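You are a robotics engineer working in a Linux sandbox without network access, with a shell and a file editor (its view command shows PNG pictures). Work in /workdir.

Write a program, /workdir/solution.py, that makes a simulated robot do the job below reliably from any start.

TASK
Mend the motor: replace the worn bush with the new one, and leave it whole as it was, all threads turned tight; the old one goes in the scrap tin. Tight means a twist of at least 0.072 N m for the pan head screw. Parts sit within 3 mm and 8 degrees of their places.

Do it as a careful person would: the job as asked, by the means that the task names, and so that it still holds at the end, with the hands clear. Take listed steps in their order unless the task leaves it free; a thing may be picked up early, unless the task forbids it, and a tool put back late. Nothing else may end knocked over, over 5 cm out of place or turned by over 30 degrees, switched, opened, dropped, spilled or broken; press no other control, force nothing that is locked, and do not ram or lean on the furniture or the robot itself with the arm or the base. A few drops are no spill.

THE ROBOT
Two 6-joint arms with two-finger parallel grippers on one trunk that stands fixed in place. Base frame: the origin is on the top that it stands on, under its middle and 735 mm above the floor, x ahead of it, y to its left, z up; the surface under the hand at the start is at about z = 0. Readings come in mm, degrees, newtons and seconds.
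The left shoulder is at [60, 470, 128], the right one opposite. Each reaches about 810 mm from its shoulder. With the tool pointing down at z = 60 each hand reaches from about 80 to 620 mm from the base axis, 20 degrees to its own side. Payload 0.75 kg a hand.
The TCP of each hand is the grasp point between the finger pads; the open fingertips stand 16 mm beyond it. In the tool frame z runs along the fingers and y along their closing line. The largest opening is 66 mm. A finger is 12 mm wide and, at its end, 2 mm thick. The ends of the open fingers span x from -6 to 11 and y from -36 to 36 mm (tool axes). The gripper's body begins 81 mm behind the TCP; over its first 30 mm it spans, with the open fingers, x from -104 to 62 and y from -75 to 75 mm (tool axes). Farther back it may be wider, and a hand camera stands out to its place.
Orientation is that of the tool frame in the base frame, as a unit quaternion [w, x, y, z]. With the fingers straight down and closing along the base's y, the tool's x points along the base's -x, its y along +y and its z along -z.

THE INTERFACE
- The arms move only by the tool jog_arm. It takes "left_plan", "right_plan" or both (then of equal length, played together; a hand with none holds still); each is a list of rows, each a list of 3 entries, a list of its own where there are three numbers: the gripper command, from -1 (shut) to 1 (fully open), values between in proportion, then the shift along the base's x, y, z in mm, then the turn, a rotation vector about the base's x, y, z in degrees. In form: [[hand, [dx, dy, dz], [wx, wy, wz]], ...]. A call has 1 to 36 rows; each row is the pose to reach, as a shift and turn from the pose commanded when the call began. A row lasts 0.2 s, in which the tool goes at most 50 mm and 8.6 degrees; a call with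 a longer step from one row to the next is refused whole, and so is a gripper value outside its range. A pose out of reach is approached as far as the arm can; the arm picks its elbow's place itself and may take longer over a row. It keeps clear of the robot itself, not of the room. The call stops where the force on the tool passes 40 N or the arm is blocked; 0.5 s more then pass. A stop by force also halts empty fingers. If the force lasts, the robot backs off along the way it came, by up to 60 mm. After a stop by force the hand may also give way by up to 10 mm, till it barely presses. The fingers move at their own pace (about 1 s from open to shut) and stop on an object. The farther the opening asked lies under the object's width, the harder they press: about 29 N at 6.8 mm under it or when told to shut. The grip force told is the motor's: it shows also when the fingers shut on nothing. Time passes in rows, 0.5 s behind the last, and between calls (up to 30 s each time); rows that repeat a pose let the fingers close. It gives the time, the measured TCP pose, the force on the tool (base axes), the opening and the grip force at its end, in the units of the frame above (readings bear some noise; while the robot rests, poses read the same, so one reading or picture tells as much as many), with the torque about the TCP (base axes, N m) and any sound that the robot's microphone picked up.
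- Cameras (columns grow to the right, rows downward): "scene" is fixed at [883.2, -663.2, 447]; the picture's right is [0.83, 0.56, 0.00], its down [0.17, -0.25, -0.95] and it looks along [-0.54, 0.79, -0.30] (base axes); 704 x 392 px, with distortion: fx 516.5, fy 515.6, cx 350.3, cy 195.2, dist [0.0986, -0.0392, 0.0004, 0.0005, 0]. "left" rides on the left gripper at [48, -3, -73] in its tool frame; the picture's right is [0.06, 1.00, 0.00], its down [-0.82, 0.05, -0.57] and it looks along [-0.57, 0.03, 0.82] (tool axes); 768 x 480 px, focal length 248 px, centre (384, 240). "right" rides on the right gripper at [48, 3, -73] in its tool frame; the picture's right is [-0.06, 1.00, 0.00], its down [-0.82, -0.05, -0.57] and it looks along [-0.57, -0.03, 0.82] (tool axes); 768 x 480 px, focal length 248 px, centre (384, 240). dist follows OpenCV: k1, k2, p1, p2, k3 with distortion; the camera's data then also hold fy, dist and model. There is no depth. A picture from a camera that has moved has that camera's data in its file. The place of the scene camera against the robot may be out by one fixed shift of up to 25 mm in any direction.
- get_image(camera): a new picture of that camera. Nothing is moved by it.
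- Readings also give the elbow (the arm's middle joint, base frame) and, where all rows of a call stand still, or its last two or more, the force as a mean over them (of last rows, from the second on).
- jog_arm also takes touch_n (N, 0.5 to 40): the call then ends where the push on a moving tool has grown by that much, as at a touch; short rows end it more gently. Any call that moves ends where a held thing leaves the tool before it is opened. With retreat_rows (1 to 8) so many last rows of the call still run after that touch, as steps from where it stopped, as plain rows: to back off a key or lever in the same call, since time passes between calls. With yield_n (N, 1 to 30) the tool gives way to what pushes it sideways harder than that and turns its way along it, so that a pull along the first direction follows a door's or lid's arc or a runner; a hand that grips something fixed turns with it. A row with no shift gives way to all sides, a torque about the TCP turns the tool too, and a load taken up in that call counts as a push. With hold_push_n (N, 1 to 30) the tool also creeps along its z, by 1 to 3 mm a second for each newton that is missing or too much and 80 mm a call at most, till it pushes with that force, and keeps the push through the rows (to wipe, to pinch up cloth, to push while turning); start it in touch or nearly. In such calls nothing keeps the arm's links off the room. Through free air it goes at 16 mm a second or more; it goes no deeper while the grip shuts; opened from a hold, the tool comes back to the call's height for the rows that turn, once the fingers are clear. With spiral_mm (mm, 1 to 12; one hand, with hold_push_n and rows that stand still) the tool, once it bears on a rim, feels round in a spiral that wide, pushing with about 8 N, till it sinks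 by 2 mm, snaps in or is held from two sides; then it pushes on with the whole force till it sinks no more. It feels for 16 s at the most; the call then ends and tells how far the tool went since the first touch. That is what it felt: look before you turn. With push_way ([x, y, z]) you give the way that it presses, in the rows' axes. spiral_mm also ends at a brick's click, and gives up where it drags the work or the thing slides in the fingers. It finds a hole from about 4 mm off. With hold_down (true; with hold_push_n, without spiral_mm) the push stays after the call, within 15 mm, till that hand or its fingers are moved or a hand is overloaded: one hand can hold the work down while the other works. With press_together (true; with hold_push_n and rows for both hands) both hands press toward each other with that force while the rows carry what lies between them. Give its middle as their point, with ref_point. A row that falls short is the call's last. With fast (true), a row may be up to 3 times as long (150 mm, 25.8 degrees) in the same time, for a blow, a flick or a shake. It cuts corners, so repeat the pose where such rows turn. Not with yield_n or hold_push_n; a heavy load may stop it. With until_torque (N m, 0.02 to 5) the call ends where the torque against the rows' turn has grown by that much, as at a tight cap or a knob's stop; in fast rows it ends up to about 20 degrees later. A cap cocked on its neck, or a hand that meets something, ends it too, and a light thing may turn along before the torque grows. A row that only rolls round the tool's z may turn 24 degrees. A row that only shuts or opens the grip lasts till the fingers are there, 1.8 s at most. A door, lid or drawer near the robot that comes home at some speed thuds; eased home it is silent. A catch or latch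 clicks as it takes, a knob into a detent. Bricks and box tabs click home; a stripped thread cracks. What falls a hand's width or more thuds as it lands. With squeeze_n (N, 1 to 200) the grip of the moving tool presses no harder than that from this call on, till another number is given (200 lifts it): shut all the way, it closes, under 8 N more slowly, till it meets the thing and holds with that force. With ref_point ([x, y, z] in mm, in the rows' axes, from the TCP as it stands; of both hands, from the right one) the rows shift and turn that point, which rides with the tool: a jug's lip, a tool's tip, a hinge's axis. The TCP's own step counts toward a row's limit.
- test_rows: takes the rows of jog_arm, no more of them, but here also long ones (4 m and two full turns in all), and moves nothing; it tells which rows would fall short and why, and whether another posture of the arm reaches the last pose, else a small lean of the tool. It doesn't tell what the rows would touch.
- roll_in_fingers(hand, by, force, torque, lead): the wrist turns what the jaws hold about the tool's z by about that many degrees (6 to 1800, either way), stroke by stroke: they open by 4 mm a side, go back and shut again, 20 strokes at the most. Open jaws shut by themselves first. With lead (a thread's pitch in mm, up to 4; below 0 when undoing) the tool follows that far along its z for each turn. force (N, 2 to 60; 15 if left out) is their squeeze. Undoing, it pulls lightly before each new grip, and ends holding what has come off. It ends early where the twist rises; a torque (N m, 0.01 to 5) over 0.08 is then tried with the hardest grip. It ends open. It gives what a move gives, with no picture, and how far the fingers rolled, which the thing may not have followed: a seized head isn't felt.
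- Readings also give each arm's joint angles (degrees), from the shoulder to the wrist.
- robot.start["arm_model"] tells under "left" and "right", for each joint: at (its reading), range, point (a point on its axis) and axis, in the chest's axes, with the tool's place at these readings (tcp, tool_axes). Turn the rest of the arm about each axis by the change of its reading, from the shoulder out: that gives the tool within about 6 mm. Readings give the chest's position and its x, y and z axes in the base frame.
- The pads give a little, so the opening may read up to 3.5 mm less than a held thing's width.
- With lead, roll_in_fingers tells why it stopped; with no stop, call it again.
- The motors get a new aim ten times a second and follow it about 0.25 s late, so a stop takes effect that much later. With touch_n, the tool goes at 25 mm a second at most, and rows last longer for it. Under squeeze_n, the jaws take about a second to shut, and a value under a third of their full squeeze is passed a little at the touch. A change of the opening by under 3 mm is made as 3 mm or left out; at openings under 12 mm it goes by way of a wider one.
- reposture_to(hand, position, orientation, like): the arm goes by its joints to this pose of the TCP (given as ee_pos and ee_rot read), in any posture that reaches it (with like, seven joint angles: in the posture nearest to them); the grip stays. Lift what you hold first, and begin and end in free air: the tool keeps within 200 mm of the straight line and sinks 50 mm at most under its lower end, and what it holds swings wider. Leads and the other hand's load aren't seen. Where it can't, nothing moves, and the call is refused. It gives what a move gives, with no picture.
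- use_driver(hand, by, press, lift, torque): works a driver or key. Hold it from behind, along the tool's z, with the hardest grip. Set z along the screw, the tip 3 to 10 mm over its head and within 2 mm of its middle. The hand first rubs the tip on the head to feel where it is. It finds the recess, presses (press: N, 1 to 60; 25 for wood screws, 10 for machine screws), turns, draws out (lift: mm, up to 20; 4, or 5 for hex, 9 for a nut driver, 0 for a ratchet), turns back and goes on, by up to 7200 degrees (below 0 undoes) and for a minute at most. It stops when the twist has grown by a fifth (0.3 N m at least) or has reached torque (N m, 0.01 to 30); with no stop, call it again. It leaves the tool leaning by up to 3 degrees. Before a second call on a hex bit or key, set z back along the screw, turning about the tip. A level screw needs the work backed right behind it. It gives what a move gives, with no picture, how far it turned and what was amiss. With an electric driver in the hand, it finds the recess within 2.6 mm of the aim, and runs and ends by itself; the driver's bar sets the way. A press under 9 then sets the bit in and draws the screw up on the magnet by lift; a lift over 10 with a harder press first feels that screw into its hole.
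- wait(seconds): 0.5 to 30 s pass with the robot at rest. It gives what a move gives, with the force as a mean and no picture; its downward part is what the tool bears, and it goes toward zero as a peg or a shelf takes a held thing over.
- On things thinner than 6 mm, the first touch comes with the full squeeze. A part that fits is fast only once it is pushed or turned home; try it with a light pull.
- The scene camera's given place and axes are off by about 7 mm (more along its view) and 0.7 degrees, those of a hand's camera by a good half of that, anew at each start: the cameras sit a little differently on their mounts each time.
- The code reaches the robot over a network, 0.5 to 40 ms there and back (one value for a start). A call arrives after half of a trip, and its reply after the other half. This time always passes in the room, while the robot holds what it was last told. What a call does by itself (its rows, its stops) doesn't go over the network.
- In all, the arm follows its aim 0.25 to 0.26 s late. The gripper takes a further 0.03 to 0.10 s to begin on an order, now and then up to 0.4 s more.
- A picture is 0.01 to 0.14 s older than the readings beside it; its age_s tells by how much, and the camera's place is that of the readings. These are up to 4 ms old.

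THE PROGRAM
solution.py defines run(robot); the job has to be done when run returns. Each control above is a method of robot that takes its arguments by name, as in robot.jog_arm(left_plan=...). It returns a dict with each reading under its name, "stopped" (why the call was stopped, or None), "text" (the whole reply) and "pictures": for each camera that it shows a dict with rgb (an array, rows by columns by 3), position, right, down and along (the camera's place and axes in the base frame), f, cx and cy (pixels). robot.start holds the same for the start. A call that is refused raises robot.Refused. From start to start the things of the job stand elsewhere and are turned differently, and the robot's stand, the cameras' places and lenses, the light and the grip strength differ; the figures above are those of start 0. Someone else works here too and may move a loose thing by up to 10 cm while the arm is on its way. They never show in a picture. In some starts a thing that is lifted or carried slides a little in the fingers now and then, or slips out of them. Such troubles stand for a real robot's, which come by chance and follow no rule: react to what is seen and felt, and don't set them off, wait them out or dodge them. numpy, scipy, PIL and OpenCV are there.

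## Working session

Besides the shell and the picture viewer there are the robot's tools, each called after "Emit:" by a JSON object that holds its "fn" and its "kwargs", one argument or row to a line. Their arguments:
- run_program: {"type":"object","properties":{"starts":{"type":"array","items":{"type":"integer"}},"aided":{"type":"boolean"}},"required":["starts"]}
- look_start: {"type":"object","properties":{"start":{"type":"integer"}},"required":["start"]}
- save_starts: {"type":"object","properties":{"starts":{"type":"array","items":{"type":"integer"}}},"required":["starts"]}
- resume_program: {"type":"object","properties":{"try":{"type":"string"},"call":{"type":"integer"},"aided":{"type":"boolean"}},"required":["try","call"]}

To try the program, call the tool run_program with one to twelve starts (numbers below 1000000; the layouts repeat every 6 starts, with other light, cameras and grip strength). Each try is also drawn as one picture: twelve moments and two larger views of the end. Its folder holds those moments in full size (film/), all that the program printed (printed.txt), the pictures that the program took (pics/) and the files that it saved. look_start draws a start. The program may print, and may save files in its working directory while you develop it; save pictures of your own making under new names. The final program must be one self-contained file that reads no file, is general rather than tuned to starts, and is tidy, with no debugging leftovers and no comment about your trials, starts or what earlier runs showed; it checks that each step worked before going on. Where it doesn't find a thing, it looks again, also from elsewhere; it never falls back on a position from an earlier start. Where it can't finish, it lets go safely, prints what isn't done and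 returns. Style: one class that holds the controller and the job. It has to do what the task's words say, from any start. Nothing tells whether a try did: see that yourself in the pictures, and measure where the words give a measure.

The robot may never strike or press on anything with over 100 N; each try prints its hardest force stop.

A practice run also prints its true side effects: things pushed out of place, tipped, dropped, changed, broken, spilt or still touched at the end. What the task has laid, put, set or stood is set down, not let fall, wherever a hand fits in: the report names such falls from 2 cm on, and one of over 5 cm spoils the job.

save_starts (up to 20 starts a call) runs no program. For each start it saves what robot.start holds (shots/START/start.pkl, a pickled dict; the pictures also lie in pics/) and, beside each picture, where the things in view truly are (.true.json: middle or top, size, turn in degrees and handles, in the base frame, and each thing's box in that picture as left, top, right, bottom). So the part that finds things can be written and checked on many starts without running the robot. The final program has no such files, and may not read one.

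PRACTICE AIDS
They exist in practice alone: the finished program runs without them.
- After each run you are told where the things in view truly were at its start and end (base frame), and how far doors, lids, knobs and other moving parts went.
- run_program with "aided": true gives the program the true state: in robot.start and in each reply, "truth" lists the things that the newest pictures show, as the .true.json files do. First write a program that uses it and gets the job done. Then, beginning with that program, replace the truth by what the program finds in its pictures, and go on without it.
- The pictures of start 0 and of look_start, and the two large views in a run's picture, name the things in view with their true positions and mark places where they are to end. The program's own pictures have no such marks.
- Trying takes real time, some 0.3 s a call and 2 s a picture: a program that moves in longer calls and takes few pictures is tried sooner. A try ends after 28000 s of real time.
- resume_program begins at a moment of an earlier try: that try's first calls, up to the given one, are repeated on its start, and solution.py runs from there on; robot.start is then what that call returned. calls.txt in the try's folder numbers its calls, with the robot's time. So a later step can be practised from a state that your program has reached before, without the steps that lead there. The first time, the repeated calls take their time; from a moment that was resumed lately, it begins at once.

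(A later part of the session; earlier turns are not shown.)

```bash
cd /workdir; sed -n 1,520p dev/core.py
```

```text
from collections import namedtuple

import cv2
import numpy as np
from scipy.ndimage import map_coordinates
from scipy.optimize import least_squares
from scipy.spatial.transform import Rotation

HANDS = ("left", "right")
JOINTS = [0, 1, 3, 4, 5, 6]
UP = np.array([0.0, 0.0, 1.0])
DOWN = np.diag([-1.0, 1.0, -1.0])
FULL_GAP = 66.0
TIP = np.array([0.0, 0.0, 16.0])
PAD = np.array([3.0, 0.0, 16.0])
WRIST_TO_TCP = 199.7
MAX_REACH = 596.0
CAMERA_AT = {"left": np.array([47.6, -2.8, -72.6]), "right": np.array([47.8, 2.8, -72.5])}
CAMERA_TURN = {"left": (-28.05, -26.47, 83.61), "right": (-26.9, -28.52, 90.19)}
TIP_CORNERS_X = (8.5, -1.9)
TAP_SCATTER = np.array([0.03, 0.05, 0.1, 0.09, 0.14, 0.1])

BOARD_Z = 12.0
CAP_Z = 115.0
SCREW_ANGLES = (225, 315, 135, 45)
SCREW_CIRCLE = 36.0
PITCH = 0.8
THREAD_LENGTH = 5.0
POST_Z = 111.6
SAFE_Z = 195.0
TIN_SIZE = (90.0, 110.0)
TIN_RIM_Z = 32.0
TIN_FLOOR_Z = 16.0
LOOKOUTS = ((410, -70), (400, -150), (350, -20), (480, -130), (420, -260), (330, -120))
CAP_HEIGHT = 41.0
CAP_LEAN = 17.0
BOSS_WIDTH = 33.0
SHAFT_Z = 162.0

# seat: height of the foot in the motor; hold: height of the fingertips over the foot; lead: height of the first
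# narrow bore over the foot; tint: colour of the top face against the board, as logarithms of red/green and green/blue.
Ring = namedtuple("Ring", "name radius bore height seat hold lead lean squeeze tint")
SLINGER = Ring("oil slinger", 10.0, 4.5, 8.0, 110.0, 2.8, 0.0, 18.0, 2.0, (0.67, -0.18))
RETAINER = Ring("bush retainer", 14.4, 5.0, 30.0, 80.0, 13.0, 28.0, 18.0, 200.0, (-0.14, -0.27))
FELT = Ring("felt ring", 11.0, 4.5, 8.0, 100.0, 2.8, 0.0, 18.0, 2.5, (-0.04, 0.2))
WORN_BUSH = Ring("worn bush", 8.0, 4.6, 20.0, 80.0, 12.0, 0.0, 18.0, 200.0, (-0.05, -0.17))
SCREW_HEAD = Ring("screw head", 4.4, 3.0, 3.5, *[None] * 6)
NEW_BUSH = Ring("new bush", 8.0, 4.4, 20.0, 80.0, 12.0, 0.0, 18.0, 200.0, (0.15, 0.3))


def turn(vector):
    """Rotation matrix of a rotation vector in degrees."""
    return cv2.Rodrigues(np.radians(np.asarray(vector, float)))[0]


def turn_of(matrix):
    """Rotation vector in degrees of a rotation matrix."""
    return Rotation.from_matrix(matrix).as_rotvec(degrees=True)


def about_z(angle):
    return turn([0, 0, angle])


def unit(vector):
    vector = np.asarray(vector, float)
    return vector / np.linalg.norm(vector, axis=-1, keepdims=True)


def polar(radius, angle, z=0.0):
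    angle = np.radians(angle)
    return np.stack(np.broadcast_arrays(radius * np.cos(angle), radius * np.sin(angle), z), -1).astype(float)


def bearing(vector):
    return float(np.degrees(np.arctan2(vector[1], vector[0])))


def wrap(angle, period=360.0):
    return (angle + period / 2) % period - period / 2


def sample(image, pixels):
    return map_coordinates(image, [pixels[..., 1], pixels[..., 0]], order=1, mode="nearest")


def project(view, points):
    local = (np.asarray(points, float) - view["at"]) @ view["axes"]
    return local[..., :2] / np.maximum(local[..., 2:], 1e-3) * view["f"] + view["centre"]


def rays(view, pixels):
    flat = (np.asarray(pixels, float) - view["centre"]) / view["f"]
    return np.concatenate([flat, np.ones_like(flat[..., :1])], -1) @ view["axes"].T


def on_level(view, pixels, z):
    ray = rays(view, pixels)
    return view["at"] + ray * (z - view["at"][2]) / np.minimum(ray[..., 2:], -1e-6)


def colours(image, pixels):
    flat = pixels.reshape(-1, pixels.shape[-2], 2).astype(np.float32)
    return cv2.remap(image, flat, None, cv2.INTER_LINEAR, borderMode=cv2.BORDER_REPLICATE).reshape(*pixels.shape[:-1], 3)


def contrast(image, pixels, steps):
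    first, second = colours(image, pixels + steps), colours(image, pixels - steps)
    return np.linalg.norm(first - second, axis=-1), (first + second).mean(-1) / 2 + 25


def ring_outline(view, ring, foot, axis=UP, swell=0.0):
    """Pixels along a ring's visible edges, and the normals there. Takes many places at once."""
    foot = np.asarray(foot, float)[..., None, :]
    sight = view["at"] - foot
    near = unit(sight - (sight @ axis)[..., None] * axis)
    angle = np.radians(np.r_[0:360:15, 0:360:22.5, -60:61:15, [-87, 87] * 3])[:, None]
    radius = np.repeat([ring.radius + swell, ring.bore, ring.radius + swell], [24, 16, 15])[:, None]
    height = np.repeat([1, 0, 0.25, 0.5, 0.75], [40, 9, 2, 2, 2])[:, None] * ring.height
    outward = np.cos(angle) * near + np.sin(angle) * np.cross(axis, near)
    points = foot + radius * outward + height * axis
    along = np.cross(axis, outward)
    along[..., -6:, :] = axis
    pixels = project(view, points)
    return pixels, unit(project(view, points + 0.1 * along) - pixels + 1e-9)[..., ::-1] * [-1, 1]


VENTS = np.concatenate([
    polar(radius, sector + (np.arange(count) - (count - 1) / 2) * pitch)
    for sector in (0, 90, 180, 270)
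    for radius, pitch, count in ((24.5, 22.0, 3), (34.0, 15.4, 4), (43.5, 13.0, 5))])


FINGER = np.array([[x, side * y, TIP[2] - height] for height in np.arange(0, 60, 2.0) for side in (-1, 1)
                   for x in np.linspace(min(-6, -1.7 - 0.16 * height), 8.2 + 0.253 * height, 8)
                   for y in np.linspace(0.01, 2 + 0.255 * height, 4)])


class Unfinished(Exception):
    pass


class MotorRepair:
    def __init__(self, robot):
        self.robot = robot
        self.chain, self.shoulder = {}, {}
        chest = np.array(robot.start["chest position"], float)
        for hand in HANDS:
            model = robot.start["arm_model"][hand]
            left, _, right = np.linalg.svd(np.array(model["tool_axes"]).T)
            self.chain[hand] = dict(
                zero=np.array(model["at"])[JOINTS], limits=np.array(model["range"])[JOINTS],
                points=np.array(model["point"])[JOINTS] + chest, axes=unit(np.array(model["axis"])[JOINTS]),
                tcp=np.array(model["tcp"]) + chest, tool=left @ right)
            self.shoulder[hand] = self.chain[hand]["points"][1]
        self.joints, self.reading = {}, None
        self.note(robot.start)
        self.aim = {hand: self.joints[hand] + self.band(hand, self.joints[hand]).mean(0) for hand in HANDS}
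        self.band_shift = {hand: np.zeros((2, 6)) for hand in HANDS}
        self.grip = {hand: 1.0 for hand in HANDS}
        self.errors = {hand: np.zeros(12) for hand in HANDS}
        self.motor = None

    def log(self, *a):
        pass

    # ---------------------------------------------------------------- kinematics

    def forward(self, hand, joints):
        """TCP position, tool axes and Jacobian (mm and degrees per degree) at these joint angles."""
        chain = self.chain[hand]
        axes, shift, points, lines = np.eye(3), np.zeros(3), [], []
        for point, axis, angle in zip(chain["points"], chain["axes"], joints - chain["zero"]):
            points.append(axes @ point + shift)
            lines.append(axes @ axis)
            axes = axes @ turn(axis * angle)
            shift = points[-1] - axes @ point
        position = axes @ chain["tcp"] + shift
        lines = np.array(lines)
        jacobian = np.vstack([np.radians(np.cross(lines, position - np.array(points))).T, lines.T])
        return position, axes @ chain["tool"], jacobian

    def inverse(self, hand, position, axes, joints):
        limits = self.chain[hand]["limits"] + [[4, -4]] * 6
        limits[2, 0] = 19.0
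        weight = np.array([1, 1, 1, 3, 3, 3.0])
        for _ in range(60):
            now, now_axes, jacobian = self.forward(hand, joints)
            miss = np.r_[position - now, turn_of(axes @ now_axes.T)] * weight
            if np.linalg.norm(miss) < 0.01:
                break
            jacobian = jacobian * weight[:, None]
            step = np.linalg.solve(jacobian.T @ jacobian + 0.003 * np.eye(6), jacobian.T @ miss)
            joints = np.clip(joints + step * min(1, 10 / np.abs(step).max()), limits[:, 0], limits[:, 1])
        return joints, np.linalg.norm(miss)

    def note(self, reply):
        """Keeps a reply, and the joint angles that fit its coarse angles and its finer pose best."""
        self.reading = reply
        for hand in HANDS:
            coarse = np.array(reply[hand + "_joint angles"], float)[JOINTS]
            position, axes, jacobian = self.forward(hand, coarse)
            read_axes = Rotation.from_quat(np.roll(reply[hand + "_ee_rot"], -1)).as_matrix()
            miss = np.r_[reply[hand + "_ee_pos"] - position, turn_of(read_axes @ axes.T)]
            weight = np.array([10, 10, 10, 15, 15, 15.0])
            self.joints[hand] = coarse + np.linalg.lstsq(
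                np.vstack([jacobian * weight[:, None], 25 * np.eye(6)]), np.r_[miss * weight, np.zeros(6)], rcond=None)[0]
        return reply

    def pose(self, hand, point=TIP):
        """Where a point of the tool truly is, and the tool's true axes."""
        position, axes, _ = self.forward(hand, self.joints[hand] + self.errors[hand][:6])
        return position + axes @ point, axes

    def gap(self, hand):
        return self.reading[hand + "_finger_gap"]

    def attitude(self, hand, place, lean=0.0, roll=0.0):
        """Tool axes that lean away from the shoulder; at roll 0 the camera is on the shoulder's side."""
        return about_z(bearing(place - self.shoulder[hand])) @ turn([0, -lean, 0]) @ DOWN @ about_z(roll)

    def least_lean(self, hand, place, reach=MAX_REACH):
        """The least lean with which the fingertips reach this place."""
        way = place - self.shoulder[hand]
        leans = np.arange(0.0, 70.0, 0.25)
        tool = polar(WRIST_TO_TCP + TIP[2], leans)
        return leans[np.argmax(np.hypot(np.linalg.norm(way[:2]) - tool[:, 1], way[2] + tool[:, 0]) <= reach)]

    # ---------------------------------------------------------------- motion

    def band(self, hand, joints):
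        """How far each joint's aim leads it when it creeps down (row 0) or up (row 1) against friction."""
        position, axes, _ = self.forward(hand, joints)
        load = np.linalg.norm((position - WRIST_TO_TCP * axes[:, 2] - self.shoulder[hand])[:2]) - 400
        return np.array([[-0.25, -1.52 - 0.0058 * load, -1.05, -0.2, -0.3, -0.3],
                         [0.28, -0.32 - 0.0015 * load, 0.05, 0.2, 0.15, 0.35]])

    def send(self, hand, aims, gaps=None, **options):
        """Plays a list of joint aims, and of finger openings if given, as rows of jog_arm."""
        for first in range(0, len(aims), 36):
            start, start_axes, _ = self.forward(hand, self.aim[hand])
            rows = []
            for index, aim in enumerate(aims[first:first + 36], first):
                position, axes, _ = self.forward(hand, aim)
                if gaps is not None:
                    self.grip[hand] = float(np.clip(2 * gaps[index] / FULL_GAP - 1, -1, 1))
                rows.append([self.grip[hand], (position - start).tolist(), turn_of(axes @ start_axes.T).tolist()])
            reply = self.note(self.robot.jog_arm(**{hand + "_plan": rows}, **options))
            self.aim[hand] = aim
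            if reply["stopped"]:
                self.log("STOP", reply["stopped"])
                self.hold_here(hand)
                return False
        return True

    def hold_here(self, hand):
        """Gives the arm an absolute aim that holds it where it stands, after the robot moved the aim by itself."""
        self.band_shift[hand][:] = 0
        self.aim[hand] = self.joints[hand] + self.band(hand, self.joints[hand]).mean(0)
        self.fix_aim(hand)

    def fix_aim(self, hand):
        position, axes, _ = self.forward(hand, self.aim[hand])
        try:
            self.note(self.robot.reposture_to(hand=hand, position=position.tolist(),
                                              orientation=np.roll(Rotation.from_matrix(axes).as_quat(), 1).tolist()))
        except self.robot.Refused as refusal:
            self.log("REFUSED", refusal)
            self.aim[hand] = self.joints[hand].copy()

    def learn_band(self, hand, before, heading):
        """Updates the friction band from how the joints followed a move through free air."""
        joints = self.joints[hand]
        lead = self.aim[hand] - joints - self.band(hand, joints)
        shift = self.band_shift[hand]
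        for j in range(6):
            if heading[j]:
                side = int(heading[j] > 0)
                if (joints[j] - before[j]) * heading[j] > 0.5:
                    shift[:, j] += 0.4 * np.clip(lead[side, j] - shift[side, j], -1, 1)

    def follow(self, hand, poses, point=TIP, free=True, **options):
        """Carries a point of the tool through poses, with the aim leading each joint by its friction."""
        offsets = self.errors[hand][:6]
        before = joints = self.joints[hand]
        lead = self.aim[hand] - joints
        anchor, heading, aims = joints.copy(), np.zeros(6), []
        for index, (place, axes) in enumerate(poses, 1):
            joints, miss = self.inverse(hand, place - axes @ point, axes, joints + offsets)
            joints = joints - offsets
            if miss > (2 if index == len(poses) else 25):
                raise Unfinished(f"a place is out of the {hand} arm's reach")
            moving = np.abs(joints - anchor) > 0.08
            heading[moving] = np.sign(joints - anchor)[moving]
            anchor[moving] = joints[moving]
            band = self.band(hand, joints) + self.band_shift[hand]
            lead = np.where(heading > 0, band[1], np.where(heading < 0, band[0], lead))
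            aims.append(joints + lead)
        done = self.send(hand, aims, **options)
        if done and free:
            self.learn_band(hand, before, heading)
        return done

    def glide(self, hand, place, axes=None, point=TIP, step=25.0, **options):
        """Carries a point of the tool along a straight line."""
        origin, origin_axes = self.pose(hand, point)
        swing = np.zeros(3) if axes is None else turn_of(axes @ origin_axes.T)
        count = int(max(np.linalg.norm(place - origin) / step, np.linalg.norm(swing) / 6.0)) + 1
        shares = np.arange(1, count + 1) / count
        poses = [(origin + (place - origin) * share, turn(swing * share) @ origin_axes) for share in shares]
        return self.follow(hand, poses, point, **options)

    def lean_and_roll(self, hand):
        place, axes = self.pose(hand)
        lean = np.degrees(np.arcsin(axes[:, 2] @ unit((place - self.shoulder[hand]) * [1, 1, 0])))
        roll = bearing(self.attitude(hand, place, lean).T @ axes[:, 0])
        return lean, self.joints[hand][5] + wrap(roll - self.joints[hand][5])

    def travel(self, hand, place, lean=0.0, roll=None, step=30.0, **options):
        """Carries the fingertips along a straight line, leaning more than asked only where the reach demands."""
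        origin, origin_axes = self.pose(hand)
        first = np.array(self.lean_and_roll(hand))
        last = np.array([max(lean, self.least_lean(hand, place)), first[1] if roll is None else roll])
        rest = turn_of(origin_axes @ self.attitude(hand, origin, *first).T)
        swing = np.linalg.norm(last - first) + abs(bearing(place - self.shoulder[hand]) - bearing(origin - self.shoulder[hand]))
        count = int(max(np.linalg.norm(place - origin) / step, swing / 6.5)) + 1
        poses = []
        for share in np.arange(1, count + 1) / count:
            way, (lean, roll) = origin + (place - origin) * share, first + (last - first) * share
            poses.append((way, turn(rest * (1 - share)) @ self.attitude(hand, way, max(lean, self.least_lean(hand, way)), roll)))
        return self.follow(hand, poses, **options)

    def rise(self, hand, z, step=12.0, **options):
        """Lifts the fingertips straight up to a height."""
        place = self.pose(hand)[0]
        return place[2] > z - 4 or self.travel(hand, np.r_[place[:2], z], self.lean_and_roll(hand)[0], step=step,
                                               free=False, **options)

    def settle(self, hand, place, axes, point=TIP, within=0.4, height=0.8, tries=14):
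        """Taps the sticking joints along till a point of the tool rests at a place; tells whether it got there."""
        scale = np.array([1 / within, 1 / within, 1 / height, 0.5, 0.5, 0.5])
        for attempt in range(tries + 1):
            before = self.joints[hand]
            position, now_axes, jacobian = self.forward(hand, before + self.errors[hand][:6])
            arm = now_axes @ point
            miss = np.r_[place - position - arm, turn_of(axes @ now_axes.T)] * scale
            self.log("  settle", miss / scale)
            arrived = max(np.linalg.norm(miss[:2]), abs(miss[2]), np.linalg.norm(miss[3:])) < 1
            if arrived or attempt == tries:
                self.log("settled", attempt, miss / scale)
                return arrived
            jacobian[:3] += np.radians(np.cross(jacobian[3:].T, arm)).T
            step = self.cheapest_step(jacobian * scale[:, None], miss)
            heading = np.sign(step)
            nominal = self.band(hand, before)
            band = nominal + self.band_shift[hand]
            middle = before + band.mean(0)
            tap = middle + heading * 0.6 * (band[1] - band[0]) + 1.4 * step
            if not self.send(hand, [tap, middle + step]):
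                return False
            short = np.clip(step - (self.joints[hand] - before), -0.3, 0.3)
            for j in np.flatnonzero(heading):
                self.band_shift[hand][int(heading[j] > 0), j] += 0.6 * short[j]
            width = np.diff(self.band_shift[hand], axis=0)[0]
            kept = np.clip(width, *(np.diff(nominal, axis=0) * [[-0.4], [0.8]]))
            self.band_shift[hand] = self.band_shift[hand].mean(0) + kept * [[-0.5], [0.5]]

    @staticmethod
    def cheapest_step(jacobian, miss):
        """The joint step that makes up a miss while moving as few joints as it can."""
        best = (np.inf, None)
        lever = np.linalg.norm(jacobian, axis=0)
        for choice in range(1, 64):
            used = [j for j in range(6) if choice >> j & 1]
            step = np.zeros(6)
            part = jacobian[:, used]
            step[used] = np.linalg.solve(part.T @ part + 0.5 * np.eye(len(used)), part.T @ miss)
            doubt = lever * (TAP_SCATTER + 0.15 * np.abs(step)) * (step != 0)
            cost = np.sum((jacobian @ step - miss) ** 2) + 0.5 * step @ step + 0.5 * doubt @ doubt
            best = min(best, (cost, step), key=lambda entry: entry[0])
        return best[1]

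    def set_gap(self, hand, gap, **options):
        self.send(hand, [self.aim[hand]], [gap], **options)

    # ---------------------------------------------------------------- cameras

    def place_camera(self, view, errors):
        position, axes, _ = self.forward(view["hand"], view["joints"] + errors[:6])
        mount = turn(errors[9:12]) @ turn(CAMERA_TURN[view["hand"]])
        return dict(view, at=position + axes @ (CAMERA_AT[view["hand"]] + errors[6:9]), axes=axes @ mount,
                    tcp=position, tool=axes)

    def look(self, hand):
        picture = self.robot.get_image(camera=hand)["pictures"][hand]
        view = dict(hand=hand, rgb=picture["rgb"].astype(np.float32), f=picture["f"], gap=self.gap(hand),
                    centre=np.array([picture["cx"], picture["cy"]]) - 0.5, joints=self.joints[hand].copy())
        return self.place_camera(view, self.errors[hand])

    def tip_corners(self, gap):
        return np.array([[x, side * gap / 2, TIP[2]] for side in (-1, 1) for x in TIP_CORNERS_X])

    def find_fingertips(self, view):
        """The two corners of each open fingertip in the picture, or None against an unquiet background."""
        grey = view["rgb"].mean(2)
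        tone = np.log(cv2.GaussianBlur(grey, (0, 0), 1) + 10)
        guess = project(view, view["tcp"] + self.tip_corners(view["gap"]) @ view["tool"].T)
        flanks = {"right": (((-28, 10), (-7, 21)), ((30, 6.5), (10, 25))),
                  "left": (((-30, 6.5), (-10, 25)), ((28, 10), (7, 21)))}[view["hand"]]
        shifts = np.stack(np.meshgrid(np.arange(-30, 31), np.arange(-30, 31)), -1).reshape(-1, 1, 1, 2)
        across, corners = np.arange(-5, 5.01, 0.25), []
        for (upper, lower), (back, inner), side in zip(guess.reshape(2, 2, 2), unit(flanks), (-1, 1)):
            ends = np.array([[upper + 6 * back, upper + 45 * back],
                             [upper + 0.15 * (lower - upper), upper + 0.85 * (lower - upper)],
                             [lower + 3 * inner, lower + 22 * inner]])
            points = ends[:, :1] + (ends[:, 1:] - ends[:, :1]) * np.linspace(0, 1, 16)[:, None]
            normals = unit(ends[:, 1:] - ends[:, :1])[..., ::-1] * [-1, 1]
            normals *= np.sign(np.sum(normals * (ends[:, :1] - (upper + lower) / 2 - [15 * side, 5]), -1))[..., None]
            contrast = sample(tone, shifts + points + 2.5 * normals) - sample(tone, shifts + points - 2.5 * normals)
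            points = points + shifts[np.clip(contrast, -1, 0.7).mean((1, 2)).argmax(), 0]
            lines = []
            for line, normal in zip(points, normals):
                slope = np.gradient(sample(grey, line[:, None] + normal * across[:, None]), axis=1)
                slope = cv2.GaussianBlur(slope, (9, 1), 2)
                weight = np.clip(slope - 0.5 * slope.max(1, keepdims=True), 0, None) + 1e-9
                edge = line + normal * (weight @ across / weight.sum(1))[:, None]
                fit = cv2.fitLine(edge.astype(np.float32), cv2.DIST_HUBER, 0, 0.01, 0.01).ravel()
                if np.std(edge @ [-fit[1], fit[0]]) > 0.35:
                    return None
                lines.append([-fit[1], fit[0], fit[1] * fit[2] - fit[0] * fit[3]])
            for first, second in zip(lines, lines[1:]):
                corner = np.cross(first, second)
                corners.append(corner[:2] / corner[2])
        return np.array(corners)

    def calibrate(self, hand, fingertips, sightings, motor):
        """Fits the arm's joint offsets and its camera's mount to fingertips and vents. Gives the motor's place."""
        spread = np.array([1, 1, 1, 3, 3, 6, 3, 3, 3, 0.4, 0.4, 0.4, 20, 20, 1e-3, 10])

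        def misfit(values):
            errors, place = values[:12], motor + values[12:]
            parts = [values / spread]
            for view, corners in fingertips:
                view = self.place_camera(view, errors)
                tips = project(view, view["tcp"] + self.tip_corners(view["gap"]) @ view["tool"].T)
                parts.append((tips - corners).ravel() / 0.15)
            for view, points, pixels in sightings:
                world = points @ about_z(place[3]).T + place[:3]
                parts.append((project(self.place_camera(view, errors), world) - pixels).ravel() / np.sqrt(len(points) * 0.03))
            return np.concatenate(parts)

        fit = least_squares(misfit, np.r_[self.errors[hand], np.zeros(4)], loss="soft_l1", f_scale=2.0, x_scale="jac")
        self.errors[hand] = fit.x[:12]
        self.log("calib" if len(sightings) > 5 else "  calib", hand, fit.x[:12], motor + fit.x[12:], np.abs(fit.fun[16:24]).max(), np.std(fit.fun[24:]) if sightings else "")
        return motor + fit.x[12:]

    def find_vents(self, view):
        grey = cv2.GaussianBlur(view["rgb"].min(2), (0, 0), 0.5)
        ground = cv2.morphologyEx(grey, cv2.MORPH_CLOSE, cv2.getStructuringElement(cv2.MORPH_ELLIPSE, (31, 31)))
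        dark = (grey < 0.66 * ground) & (ground > 0.55 * np.percentile(grey, 99.5))
        _, _, boxes, centres = cv2.connectedComponentsWithStats(dark.astype(np.uint8), connectivity=4)
        area = boxes[:, 4]
        return centres[(area > 6) & (area < 700) & (area > 0.4 * boxes[:, 2] * boxes[:, 3])]

    def find_cap(self, view, z, near=None):
        """Finds the cap by its vents. Gives its top's middle, its axes, the vents matched and their pixels."""
        pixels = self.find_vents(view)
        seen = on_level(view, pixels, z)[:, :2]
        keep = np.linalg.norm(seen - (view["at"] if near is None else near)[:2], axis=1) < (450 if near is None else 70)
        pixels, seen = pixels[keep], seen[keep]
        if len(seen) < 12:
            return None
        crowd = (np.linalg.norm(seen[:, None] - seen, axis=2) < 30).sum(1)
        middle = seen[crowd.argmax()]
        best = (0, None, None)
        for scale in (0.94, 1.0, 1.06):
            for yaw in np.arange(-45, 45, 2.0):
                votes = (seen[:, None] - scale * (VENTS @ about_z(yaw).T)[:, :2] - middle).reshape(-1, 2)
                tally = np.histogram2d(*votes.T, bins=140, range=[[-70, 70]] * 2)[0]
                tally = cv2.GaussianBlur(tally, (0, 0), 1.1)
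                if tally.max() > best[0]:
                    best = (tally.max(), middle + np.array(np.unravel_index(tally.argmax(), tally.shape)) - 69.5, yaw, scale)
        _, centre, yaw, scale = best
        centre = view["at"] + (np.r_[centre, z] - view["at"]) / scale
        values = np.r_[centre, 0, 0, 0]

        def vents(values):
            return project(view, values[:3] + VENTS @ (turn(values[3:]) @ about_z(yaw)).T)

        for gate in (5, 3.5, 2, 1.5):
            apart = np.linalg.norm(vents(values)[:, None] - pixels, axis=2)
            found = apart.min(1) < gate
            if found.sum() < 12:
                return None
            matched = pixels[apart.argmin(1)[found]]
            values = least_squares(lambda v: np.r_[(vents(v)[found] - matched).ravel(), v[3:5] * 0.05], values,
                                   loss="soft_l1", f_scale=0.4).x
        return values[:3], turn(values[3:]) @ about_z(yaw), VENTS[found], matched

    def sight_posts(self, view):
        """Places the open motor by the dark holes of its posts; tells whether they were seen."""
        steps = np.arange(-10, 10.1, 0.25)
        grid = np.stack(np.meshgrid(steps, steps, [0.0]), -1)[:, :, 0]
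        radius = np.linalg.norm(grid, axis=-1)[18:-18, 18:-18]
        hole, rim = radius < 2.3, (radius > 3.3) & (radius < 5.5)
        template = (rim / rim.sum() - hole / hole.sum()).astype(np.float32)
        spokes = polar(SCREW_CIRCLE, np.array(SCREW_ANGLES) + self.motor[3])
        rows, shifts = [], []
        for spoke in spokes:
            patch = sample(view["rgb"].mean(2), project(view, np.r_[self.motor[:2], POST_Z] + spoke + grid))
            match = cv2.matchTemplate(patch.astype(np.float32), template, cv2.TM_CCOEFF_NORMED)
            peak = np.unravel_index(match.argmax(), match.shape)
            self.log("  post", match.max(), np.array(peak[::-1]) / 4 - 4.5)
            if match.max() > 0.6:
                weight = np.clip(match - 0.8 * match.max(), 0, None)
                rows += [[1, 0, -np.radians(spoke[1])], [0, 1, np.radians(spoke[0])]]
                shifts += [weight.sum(side) @ steps[22:-22] / weight.sum() for side in (0, 1)]
        if len(rows) < 4:
            return False
        shift = np.linalg.lstsq(np.array(rows + [[0, 0, 0.3]]), np.r_[shifts, 0], rcond=None)[0]
```

```bash
cd /workdir; sed -n 520,840p dev/core.py
```

```text
        shift = np.linalg.lstsq(np.array(rows + [[0, 0, 0.3]]), np.r_[shifts, 0], rcond=None)[0]
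        self.log("posts", len(rows) // 2, shift, rows @ shift - shifts)
        if np.abs(rows @ shift - shifts).max() > 0.8:
            return False
        self.motor[[0, 1, 3]] += shift
        return True

    def fit_ring(self, view, ring, foot, spread, axis=UP):
        """Fits a ring's outline to the picture's edges. Gives its foot, its axis and the share of the outline found."""
        image, across = cv2.GaussianBlur(view["rgb"], (0, 0), 0.7), np.arange(-4, 4.01, 0.125)
        values = np.zeros(6)

        def placed(values):
            return foot + values[:3], turn([*values[3:5], 0]) @ axis, values[5]

        for width in (3.0, 1.5, 1.0):
            pixels, normals = ring_outline(view, ring, *placed(values))
            step, level = contrast(image, pixels[:, None] + normals[:, None] * across[:, None], 0.7 * normals[:, None])
            best = (step * np.exp(-0.25 * (across / width) ** 2)).argmax(1)
            edges = pixels + normals * across[best, None]
            weight = np.clip((step / level)[np.arange(len(best)), best] / 0.15, 0, 1)
            fit = least_squares(lambda v: np.r_[np.sum((ring_outline(view, ring, *placed(v))[0] - edges) * normals, 1)
                                                * weight / 0.4, v / np.r_[spread, 0.3]], values, loss="cauchy")
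            values = fit.x
        return *placed(values)[:2], np.mean((np.abs(fit.fun[:-6]) < 2 * weight) & (weight > 0.3))

    def find_ring(self, view, ring, near, reach):
        """The foot of a ring that stands upright within reach of a place and on its level, or None."""
        image = cv2.GaussianBlur(view["rgb"], (0, 0), 1.0)
        steps = np.arange(-reach, reach + 0.1, max(1.0, reach / 75))
        feet = near + np.stack(np.meshgrid(steps, steps, [0.0]), -1).reshape(-1, 3)
        pixels, normals = ring_outline(view, ring, feet)
        step, level = contrast(image, pixels, 1.5 * normals)
        score = np.sqrt(np.clip(step / level, 0, 0.4)).mean(1)
        for _ in range(6):
            guess = feet[score.argmax()]
            foot, _, share = self.fit_ring(view, ring, guess, [3, 3, 0.01, 0.01, 0.01])
            face, board = (np.log(np.median(colours(image, project(view, foot + polar(radius, np.arange(0, 360, 15), z))), 0) + 25)
                           for radius, z in (((ring.radius + ring.bore) / 2, ring.height), (ring.radius + 25, 0)))
            tint = np.diff(board - face)
            self.log("ring", ring.name, foot, score.max(), share, tint, (face - board).mean())
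            if share > 0.6 and np.linalg.norm(tint - ring.tint) < 0.3:
                return foot
            score[np.linalg.norm(feet - guess, axis=1) < ring.radius] = 0
        return None

    # ---------------------------------------------------------------- screws

    def screw_place(self, angle):
        return self.motor[:3] + polar(SCREW_CIRCLE, angle + self.motor[3])

    def clearance(self, place, axes, gap):
        """How far the fingers stay from the cap's boss and the shaft with their tips at this place."""
        points = (FINGER + np.sign(FINGER) * [0, gap / 2, 0] - TIP) @ axes.T + place - self.motor[:3]
        radius = np.linalg.norm(points[:, :2], axis=1)
        return min(np.hypot(np.maximum(radius - wide, 0), np.maximum(points[:, 2] - high, 0)).min()
                   for wide, high in ((16.5, 18.0), (4.0, 47.0)))

    def free_rolls(self, hand, place, lean):
        """The ends of the widest roll of the wrist that keeps the fingers clear over a screw."""
        rolls = np.arange(-170, 171, 2.5) + self.errors[hand][5]
        best, first = (0, 0), None
        for roll in rolls:
            if self.clearance(place, self.attitude(hand, place, lean, roll), 15) < (3.0 if lean < 8 else 1.0):
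                first = None
                continue
            first = roll if first is None else first
            best = max(best, (first, roll), key=lambda ends: ends[1] - ends[0])
        return np.clip(best, np.mean(best) - 80, np.mean(best) + 80)

    def rolled(self, aim, start, end):
        count = int(abs(end - start) / 23) + 1
        return [np.r_[aim[:5], angle] for angle in np.linspace(start, end, count + 1)[1:]]

    def height_tap(self, hand, rise):
        """The shoulder's aim for one row that moves the tool up by about this much."""
        joints = self.joints[hand]
        step = rise / self.forward(hand, joints)[2][2, 1]
        band = self.band(hand, joints)[:, 1] + self.band_shift[hand][:, 1]
        return joints[1] + band.mean() + np.sign(step) * 0.6 * (band[1] - band[0]) + 1.4 * step

    def sight_cap(self, hand):
        found = self.find_cap(self.look(hand), CAP_Z, self.motor[:3])
        if found is not None:
            self.log("cap moved", found[0] - self.motor[:3], turn_of(found[1]), len(found[2]))
            self.motor[:2] = found[0][:2]
            self.motor[3] += wrap(bearing(found[1][:, 0]) - self.motor[3], 90)
        return found

    def straddle_screw(self, hand, angle, risen):
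        """Brings the open fingers down round a screw's head. Gives the joints there and the ends of a stroke."""
        place = self.screw_place(angle)
        lean = self.least_lean(hand, place + UP, 574.0)
        if lean > 8:
            lean = self.least_lean(hand, place + UP, 593.0)
        ends = self.free_rolls(hand, place + UP, lean)
        middle = ends.mean()
        self.set_gap(hand, 19)
        if np.linalg.norm((self.pose(hand)[0] - place)[:2]) > 12:
            self.rise(hand, CAP_Z + 60)
            high = place + 60 * UP
            self.travel(hand, high, lean, middle)
            self.sight_cap(hand)
            place = self.screw_place(angle)
        near = place + (risen + 9) * UP
        axes = self.attitude(hand, near, max(lean, self.least_lean(hand, near)), middle)
        self.glide(hand, near, axes, step=12)
        self.settle(hand, near, axes, within=1.2, height=3.0)
        axes = self.attitude(hand, place, lean, middle)
        low = place + (1.5 + risen / 2) * UP
        self.glide(hand, low, axes, step=3, free=False)
        offsets = self.errors[hand][:6]
        joints = self.inverse(hand, low - axes @ TIP, axes, self.joints[hand] + offsets)[0] - offsets
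        self.log("screw", angle, place, lean, ends, self.pose(hand)[0] - place)
        return joints, joints[5] + ends - middle, lean

    def turn_screw(self, hand, angle, way, total, risen, hard=0):
        """Turns a screw in (way 1) or out (-1) by strokes of the wrist; the first strokes take the hard grip."""
        done, strokes = 0.0, 0
        for _ in range(10):
            joints, ends, lean = self.straddle_screw(hand, angle, np.clip(risen - way * done / 360 * PITCH, 0, THREAD_LENGTH))
            start, end = ends[::way]
            rest = joints + (self.band(hand, joints) + self.band_shift[hand]).mean(0)
            if lean > 8:
                rest[1:3] += 0.5
            floor = CAP_Z + 7 * np.sin(np.radians(lean))
            held, misses, at = False, 0, self.aim[hand][5]
            while done < total and misses < 2:
                top = CAP_Z + 2.5 + 0.8 * np.clip(risen - way * done / 360 * PITCH, 0, THREAD_LENGTH)
                z = self.pose(hand)[0][2]
                aims = [np.r_[rest[:5], at]]
                if held:
                    aims += self.rolled(rest, at, end) + [np.r_[rest[:5], end]]
                    done, strokes, at = done + abs(end - at), strokes + 1, end
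                gaps = [(self.grip[hand] + 1) * FULL_GAP / 2] * len(aims)
                aims += [aims[-1]] + self.rolled(rest, at, start)
                at, closing, tap = start, np.r_[rest[:5], start], np.r_[rest[:5], start]
                mode = " "
                if z > floor + 0.8 * (top - floor) or (way > 0 and lean <= 8 and z < floor + 0.4):
                    tap[1] = self.height_tap(hand, floor + 0.45 * (top - floor) - z)
                    mode = "T"
                aims += [tap] + [closing] * (1 if mode == " " else 2)
                gaps += [15] * (len(aims) - len(gaps)) + [0 if strokes < hard else 5.5]
                if not self.send(hand, aims + [closing], gaps):
                    break
                held = 7.3 < self.gap(hand) < 10.5 and self.reading[hand + "_gripper_force"] > 8.5
                misses = 0 if held else misses + 1
                self.log("" if not held or strokes % 5 == 0 else "  ", f"{strokes} {done:.0f} top {top - CAP_Z:.1f} {mode}", self.pose(hand)[0] - self.screw_place(angle), self.gap(hand), self.reading[hand + "_gripper_force"])
            self.set_gap(hand, 15)
            self.send(hand, self.rolled(self.aim[hand], self.aim[hand][5], joints[5]))
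            if done >= total:
                return
            self.set_gap(hand, 19)
            self.rise(hand, CAP_Z + 24)
            self.sight_cap(hand)
        raise Unfinished("a screw's head could not be gripped")

    # ---------------------------------------------------------------- rings

    def on_shaft(self, z):
        return np.r_[self.motor[:2], z]

    def holds(self, hand, width):
        return width - 5 < self.gap(hand) < width + 2 and self.reading[hand + "_gripper_force"] > 1

    def grasp(self, hand, place, axes, width, squeeze):
        """Lowers the open fingers round an upright thing and shuts them. Tells whether they hold it."""
        self.set_gap(hand, width + 15)
        self.glide(hand, place + 13 * UP, axes, PAD, step=12)
        self.settle(hand, place + 13 * UP, axes, PAD, within=2.0, height=4.0)
        self.glide(hand, place + UP / 2, axes, PAD, step=4, free=False)
        self.settle(hand, place + UP / 2, axes, PAD, within=1.0, height=0.9, tries=8)
        self.set_gap(hand, 0, squeeze_n=squeeze)
        return self.holds(hand, width)

    def in_tool(self, hand, place):
        position, axes = self.pose(hand, np.zeros(3))
        return axes.T @ (place - position)

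    def take_ring(self, hand, ring, foot):
        """Grips a standing ring. Gives its foot and its axis in the tool's frame, or None."""
        if not self.grasp(hand, foot + ring.hold * UP, self.attitude(hand, foot, ring.lean), 2 * ring.radius, ring.squeeze):
            return None
        view = self.look(hand)
        guess = foot - view["tool"][:, 1] * self.in_tool(hand, foot)[1]
        seen, _, share = self.fit_ring(view, ring, guess, [2, 2, 0.01, 0.01, 0.01])
        self.log("took", ring.name, self.in_tool(hand, guess), self.in_tool(hand, seen), share, self.gap(hand), self.reading[hand + "_gripper_force"])
        return self.in_tool(hand, seen if share > 0.5 else guess) * [1, 0, 1], view["tool"].T @ UP

    def upright(self, hand, axis, place):
        """The tool's axes over a place that put a held thing's axis upright."""
        axes = self.attitude(hand, place)
        normal = np.cross(axes @ axis, UP)
        return turn(unit(normal + 1e-12) * np.degrees(np.arcsin(np.linalg.norm(normal)))) @ axes

    def stir(self, hand, place, axes, point, radius):
        """Carries a point of the tool once round a place and back to it."""
        circle = place + polar(radius, np.arange(0, 361, 45))
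        return self.follow(hand, [(way, axes) for way in [*circle, place]], point, free=False)

    def thread(self, hand, axes, bore, offset=np.zeros(3)):
        """Feels the bore of a held ring over the shaft's tip; tells whether it went on."""
        tip = self.on_shaft(SHAFT_Z) + offset
        self.glide(hand, tip + 4 * UP, axes, bore, step=5, free=False)
        self.settle(hand, tip + 3 * UP, axes, bore, within=0.5, height=1.5, tries=10)
        self.glide(hand, tip - 8 * UP, axes, bore, step=2.5, free=False)
        for radius in (0.8, 1.2, 1.6, 2.0, None):
            depth = SHAFT_Z - self.pose(hand, bore)[0][2]
            self.log("threading", radius, self.pose(hand, bore)[0] - self.on_shaft(SHAFT_Z), self.reading[hand + "_ft_force"], self.gap(hand))
            if depth > 5 or radius is None:
                return depth > 5
            self.stir(hand, tip - 9 * UP, axes, bore, radius)

    # ---------------------------------------------------------------- cap

    def cap_pose(self, view, near, yaw):
        """The middle of the cap's top and its axes, taking the quarter turn nearest to a yaw."""
        found = self.find_cap(view, near[2], near)
        if found is None:
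            return None
        seen = bearing(found[1][:, 0])
        return found[0], found[1] @ about_z(90 * round(wrap(yaw - seen) / 90))

    def screw_offsets(self, hand, top, yaw):
        """How far each loose screw stands from the middle of its wide hole, in the cap's axes."""
        offsets = [[] for _ in SCREW_ANGLES]
        for roll in (70, -70, 0):
            self.travel(hand, top + 42 * UP, 8, roll)
            view = self.look(hand)
            found = self.cap_pose(view, top, yaw)
            if found is None:
                continue
            top, axes = found
            for seen, hole in zip(offsets, polar(SCREW_CIRCLE, SCREW_ANGLES)):
                fits = [self.fit_ring(view, SCREW_HEAD, top + axes @ hole + start, [1.5, 1.5, 0.01, 0.01, 0.01])
                        for start in np.r_[[[0, 0, 0]], polar(1.2, [0, 120, 240])]]
                foot, _, share = max(fits, key=lambda fit: fit[2])
                self.log("  head", axes.T @ (foot - top) - hole, share)
                if share > 0.6:
                    seen.append(axes.T @ (foot - top) - hole)
        self.log("heads", [np.array(seen)[:, :2].round(1).tolist() for seen in offsets if seen])
        return np.array([np.median(seen, 0) if seen else np.zeros(3) for seen in offsets]), top, axes

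    def head_changes(self, before, after, top, axes):
        """How much the picture of each screw's head in the held cap has changed."""
        patch = polar(np.arange(0.5, 5.6, 1.0)[:, None], np.arange(0, 360, 15), 2.5).reshape(-1, 3)
        changes = []
        for hole in polar(SCREW_CIRCLE, SCREW_ANGLES):
            pixels = project(before, before["tcp"] + (top + (hole + patch) @ axes.T) @ before["tool"].T)
            first, second = (sample(cv2.GaussianBlur(view["rgb"].mean(2), (0, 0), 1), pixels) for view in (before, after))
            changes.append(np.std(np.log((first + 25) / (second + 25))))
        return np.array(changes)

    # ---------------------------------------------------------------- survey

    def withdraw(self, hand):
        """Takes a hand up and out to its own side."""
        self.rise(hand, SAFE_Z)
        self.travel(hand, np.array([400.0, 330.0 * np.sign(self.shoulder[hand][1]), 230.0]), 0.0, 0.0)

    def find_motor(self):
        for x, y in LOOKOUTS:
            self.travel("right", np.array([x, y, SAFE_Z]), 8.0, 0.0)
            found = self.find_cap(self.look("right"), CAP_Z)
            self.log("lookout", x, y, None if found is None else (found[0], len(found[2])))
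            if found is not None and len(found[2]) >= 20:
                return np.r_[found[0][:2], CAP_Z, bearing(found[1][:, 0])]
        raise Unfinished("the motor was not found")

    def learn_arm(self, hand, motor):
        """Calibrates an arm from its fingertips over the bare board and from views of the cap."""
        side = np.sign(self.shoulder[hand][1])
        for dx, dy, z in ((-40, 200, 90), (-20, 240, 70), (-60, 170, 70), (0, 200, 110), (-50, 260, 60), (-30, 180, 130)):
            place = np.r_[motor[:2] + [dx, side * (dy - 20 * (side + 1))], z]
            self.travel(hand, np.r_[place[:2], max(z, self.pose(hand)[0][2])], 0.0, 0.0)
            self.travel(hand, place, 0.0, 0.0)
            view = self.look(hand)
            corners = self.find_fingertips(view)
            self.log("fingertips", hand, corners is not None)
            if corners is not None:
                break
        else:
            raise Unfinished(f"the {hand} camera does not make out the fingertips")
        fingertips, sightings = [(view, corners)], []
        self.calibrate(hand, fingertips, sightings, motor)
        self.rise(hand, SAFE_Z, step=25.0)
        back = unit((self.shoulder[hand] - motor[:3]) * [1, 1, 0]) * (1 if hand == "right" else 2)
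        for short, height, lean, roll in ((10, 80, 14, 0), (10, 70, 12, 75), (25, 68, 8, 150), (10, 70, 20, 75),
                                          (10, 70, 14, -60), (0, 90, 26, 0), (25, 68, 8, -20)):
            self.travel(hand, motor[:3] + short * back + height * UP, lean, roll)
            view = self.look(hand)
            found = self.find_cap(view, CAP_Z, motor[:3])
            self.log("  vents", None if found is None else len(found[2]))
            if found is not None:
                sightings.append((view, found[2], found[3]))
                motor = self.calibrate(hand, fingertips, sightings, motor)
        if len(sightings) < 4:
            raise Unfinished(f"the {hand} camera does not make out the cap")
        return motor

    def find_tin(self, view):
        """The middle of the red tin's floor, or None."""
        steps = np.arange(-220, 221, 2.0)
        grid = np.r_[view["tcp"][:2], TIN_RIM_Z] + np.stack(np.meshgrid(steps, steps, [0.0]), -1)[:, :, 0]
        pixels = project(view, grid)
        red, green, blue = np.moveaxis(np.log(colours(view["rgb"], pixels) + 25), -1, 0)
        inside = (np.abs(pixels - view["centre"]) < view["centre"]).all(-1)
        mask = cv2.morphologyEx((inside & (red - green > 0.4) & (red - green > 2.5 * (green - blue))).astype(np.uint8),
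                                cv2.MORPH_OPEN, np.ones((3, 3)))
        for outline in sorted(cv2.findContours(mask, cv2.RETR_EXTERNAL, cv2.CHAIN_APPROX_SIMPLE)[0], key=cv2.contourArea)[::-1]:
            middle, sides, _ = cv2.minAreaRect(outline)
            self.log("tin?", grid[0, 0, :2] + 2 * np.array(middle), 2 * np.sort(sides), 4 * cv2.contourArea(outline))
            if np.abs(2 * np.sort(sides) - TIN_SIZE).max() < 16 and 4 * cv2.contourArea(outline) > 0.75 * np.prod(TIN_SIZE):
                return np.r_[grid[0, 0, :2] + 2 * np.array(middle), TIN_FLOOR_Z]
            break
        return None
```

```bash
cd /workdir; cat dev/devtools.py; cat dev/exp20.py; cat mk.sh; cat L; cat dev/view.py; cat dev/an11.py
```

```text
import pickle, time, traceback, glob
np.set_printoptions(precision=2, suppress=True, linewidth=220)
class Counted:
    def __init__(s, r): s.r=r; s.n=0; s.start=r.start; s.Refused=r.Refused; s.truth=None; s.f=None
    def __getattr__(s, k):
        f=getattr(s.r,k)
        def g(**kw):
            o=f(**kw); s.n+=1
            if o.get('truth'): s.truth=o['truth']
            return o
        return g
class Dev(MotorRepair):
    def __init__(s, robot, resume=None):
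        s.lf=open('log.txt','w'); s.views=[]; s.rec=[]; s.t0=time.time(); s.verbose=False
        r=Counted(robot)
        if resume:
            st=pickle.load(open(resume,'rb')); r.n=st.pop('n'); s.__dict__.update(st); s.robot=r
        else: super().__init__(r)
    def log(s,*a):
        if not s.verbose and isinstance(a[0],str) and a[0].startswith('  '): return
        print(f'[{s.robot.n} {s.reading["t"]:.0f}s]',*[round(float(x),2) if isinstance(x,(float,np.floating)) else x for x in a],file=s.lf,flush=True)
    def send(s,hand,aims,gaps=None,**o):
        q0=s.joints[hand].copy(); a0=s.aim[hand].copy(); ok=super().send(hand,aims,gaps,**o); r=s.reading
        s.rec.append(dict(hand=hand,q0=q0,a0=a0,aims=np.array(aims),q=s.joints[hand].copy(),F=r[hand+'_ft_force'],M=r[hand+'_moment'],t=r['t'],ok=ok,n=s.robot.n,gap=s.gap(hand))); return ok
    def look(s,hand):
        v=super().look(hand); v['id']=len(s.views)
        s.views.append(dict(v,rgb=v['rgb'].astype(np.uint8),n=s.robot.n,truth=s.robot.truth,motor=None if s.motor is None else s.motor.copy(),errors=s.errors[hand].copy())); s.log('view',v['id'],hand,'tip',v['tcp']+v['tool']@TIP,'gap',v['gap']); return v
    def tr(s,*names):
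        T=s.robot.truth
        if isinstance(T,dict): T=T.get('things',T)
        return [(t['name'][-8:],t.get('centre'),t.get('yaw'),t.get('tilt')) for t in (T or []) if any(n in t['name'] for n in names) and 'centre' in t]
    def st(s,h,tag=''):
        o=s.reading; p,R=s.pose(h)
        s.log(tag,'tip',p,'z',R[:,2],'q',s.joints[h],'F',o[h+'_ft_force'],'M',o[h+'_moment'],'gap',o[h+'_finger_gap'],o[h+'_gripper_force'],o['stopped'] or '')
    def extra(s):
        return ' | '.join(l for l in s.reading['text'].split('\n') if not l.startswith(('left_','right_','t:','chest')))
    def checkpoint(s,name):
        st={k:v for k,v in s.__dict__.items() if k not in('robot','lf','views','t0','verbose','rec')}; st['n']=s.robot.n
        st['reading']={k:v for k,v in s.reading.items() if k!='pictures'}
        pickle.dump(st,open(f'ck_{name}.pkl','wb')); s.log('CHECKPOINT',name,'call',s.robot.n)
    def guarded(s,f):
        try: f()
        except Exception: s.log(traceback.format_exc()); print(traceback.format_exc()[-600:])
        s.log('real',time.time()-s.t0); pickle.dump(s.views,open('views.pkl','wb')); pickle.dump((s.rec,s.chain),open('rec.pkl','wb'))

def run(robot):
    s=Dev(robot); s.guarded(lambda: go(s))
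def T(s,*n):
    return [(t['name'][-8:],t['centre'],t['tilt']) for t in s.robot.truth if any(k in t['name'] for k in n) and 'centre' in t]
def go(s):
    for h in HANDS: s.fix_aim(h)
    s.withdraw('left')
    m=s.find_motor(); s.motor=s.learn_arm('right',m); s.withdraw('right')
    h='left'; s.learn_arm(h,s.motor); s.checkpoint('cal')
    s.travel(h,np.array([410,250,170.]),0,0); v=s.look(h); s.log('TIN',s.find_tin(v),T(s,'tin','bush','driver'))
    near=np.array([470,120,12.])
    s.travel(h,near+[0,0,130],0,0); v=s.look(h); f=s.find_ring(v,NEW_BUSH,near,130); s.log('BUSH',f,T(s,'bush'))
    if f is None: f=np.r_[T(s,'bush')[0][1][:2],12.]
    for k,park in enumerate(([335,45,12.],[450,120,12.],[335,45,12.],[480,100,12.])):
        park=np.array(park)
        s.set_gap(h,45); s.travel(h,f+50*UP,18,0); g=s.find_ring(s.look(h),NEW_BUSH,f,15); s.log(T(s,'bush'))
        if g is None: return
        foot,axis=s.take_ring(h,NEW_BUSH,g); ax=s.pose(h)[1]
        for P,A in ((g+30*UP,ax),(g+150*UP,ax),(park+150*UP,s.upright(h,axis,park)),(park+12*UP,s.upright(h,axis,park))):
            s.glide(h,P,A,foot,step=15); v=s.look(h); e=v['tcp']+v['tool']@foot
            seen,lean,share=s.fit_ring(v,NEW_BUSH,e,[.3,.3,3,3,3],v['tool']@axis); s.log('CARRY',k,e,seen-e,lean[:2],share,s.gap(h),T(s,'bush'),s.extra()[:0])
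            if not s.holds(h,16): s.log('LOST',s.extra()); s.robot.wait(seconds=2); s.look(h); s.log(T(s,'bush')); return
        s.glide(h,park-2*UP,A,foot,step=3,free=False); s.set_gap(h,30); s.rise(h,65); f=park
    s.withdraw(h)
#!/bin/bash
cd /workdir; cat dev/core.py dev/devtools.py dev/$1.py > solution.py; python3 -m py_compile solution.py
#!/bin/bash
cat $(ls -d /workdir/runs/* | tail -1)/log.txt | grep -v "] view" | cut -c1-${1:-330}
import pickle,sys,numpy as np,cv2,glob
def load(run):
    d=glob.glob(f'/workdir/runs/{int(run):03d}_*')[0] if str(run).isdigit() else run
    return pickle.load(open(d+'/log.pkl','rb'))
def pics(run,name=None): return [e for e in load(run) if e['tag']=='pic' and (name is None or e['name']==name)]
def sheet(ims,cols,out='/tmp/a.png',crop=None,s=1,labels=None):
    L=[]
    for i,im in enumerate(ims):
        if crop: im=im[crop[1]:crop[3],crop[0]:crop[2]]
        if s!=1: im=cv2.resize(im,None,fx=s,fy=s,interpolation=cv2.INTER_CUBIC if s>1 else cv2.INTER_AREA)
        im=np.ascontiguousarray(im)
        cv2.putText(im,str(labels[i] if labels else i),(4,14),0,0.45,(0,255,0),1)
        L.append(im)
    h=max(i.shape[0] for i in L); w=max(i.shape[1] for i in L)
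    W=np.zeros((h*((len(L)+cols-1)//cols),w*min(cols,len(L)),3),np.uint8)
    for i,im in enumerate(L): W[(i//cols)*h:(i//cols)*h+im.shape[0],(i%cols)*w:(i%cols)*w+im.shape[1]]=im
    cv2.imwrite(out,W[:,:,::-1])
def views(run=None):
    d=sorted(glob.glob('/workdir/runs/*'))[-1] if run is None else glob.glob(f'/workdir/runs/{run}*')[0]
    return pickle.load(open(d+'/views.pkl','rb'))
import sys; sys.path.insert(0,'/workdir/dev')
from view import *
from core import *
np.set_printoptions(precision=2,suppress=True,linewidth=200)
class Off(MotorRepair):
    def __init__(s): pass
    def log(s,*a):
        if s.v or not a[0].startswith('  '): print(*[round(float(x),2) if isinstance(x,(float,np.floating)) else x for x in a])
m=Off(); m.v=False
def F(v): return dict(v,rgb=v['rgb'].astype(np.float32))
def draw(v,ring,foot,axis=UP,S=3,h=42):
    px,_=ring_outline(v,ring,foot,axis); c=np.clip(px.mean(0).round().astype(int),h,[768-h,480-h])
    im=cv2.resize(v['rgb'][c[1]-h:c[1]+h,c[0]-h:c[0]+h].astype(np.uint8),None,fx=S,fy=S,interpolation=cv2.INTER_CUBIC)
    for p in px: cv2.circle(im,tuple(((p-c+h+.5)*S-.5).round().astype(int).tolist()),1,(0,255,0),-1)
    return im
if __name__=='__main__':
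  V=views('027')
  for i in (0,1,4,6,10,12,16,18,22,24,25):
    m.motor=V[i]['motor'].copy(); print(i,end=' '); ok=m.sight_posts(F(V[i])); print('   ',ok,m.motor)
  for i,ring,p in ((5,SLINGER,(350,-190,12)),(11,RETAINER,(345,-250,12)),(17,FELT,(340,-310,12)),(23,WORN_BUSH,(345,70,12)),(0,SLINGER,(427,-48,110)),(6,RETAINER,(427,-48,80)),(12,FELT,(427,-48,100)),(18,WORN_BUSH,(427,-48,80)),(24,NEW_BUSH,(480,100,12))):
    m.find_ring(F(V[i]),ring,np.array(p,float),3 if p[2]>20 else 20)
```

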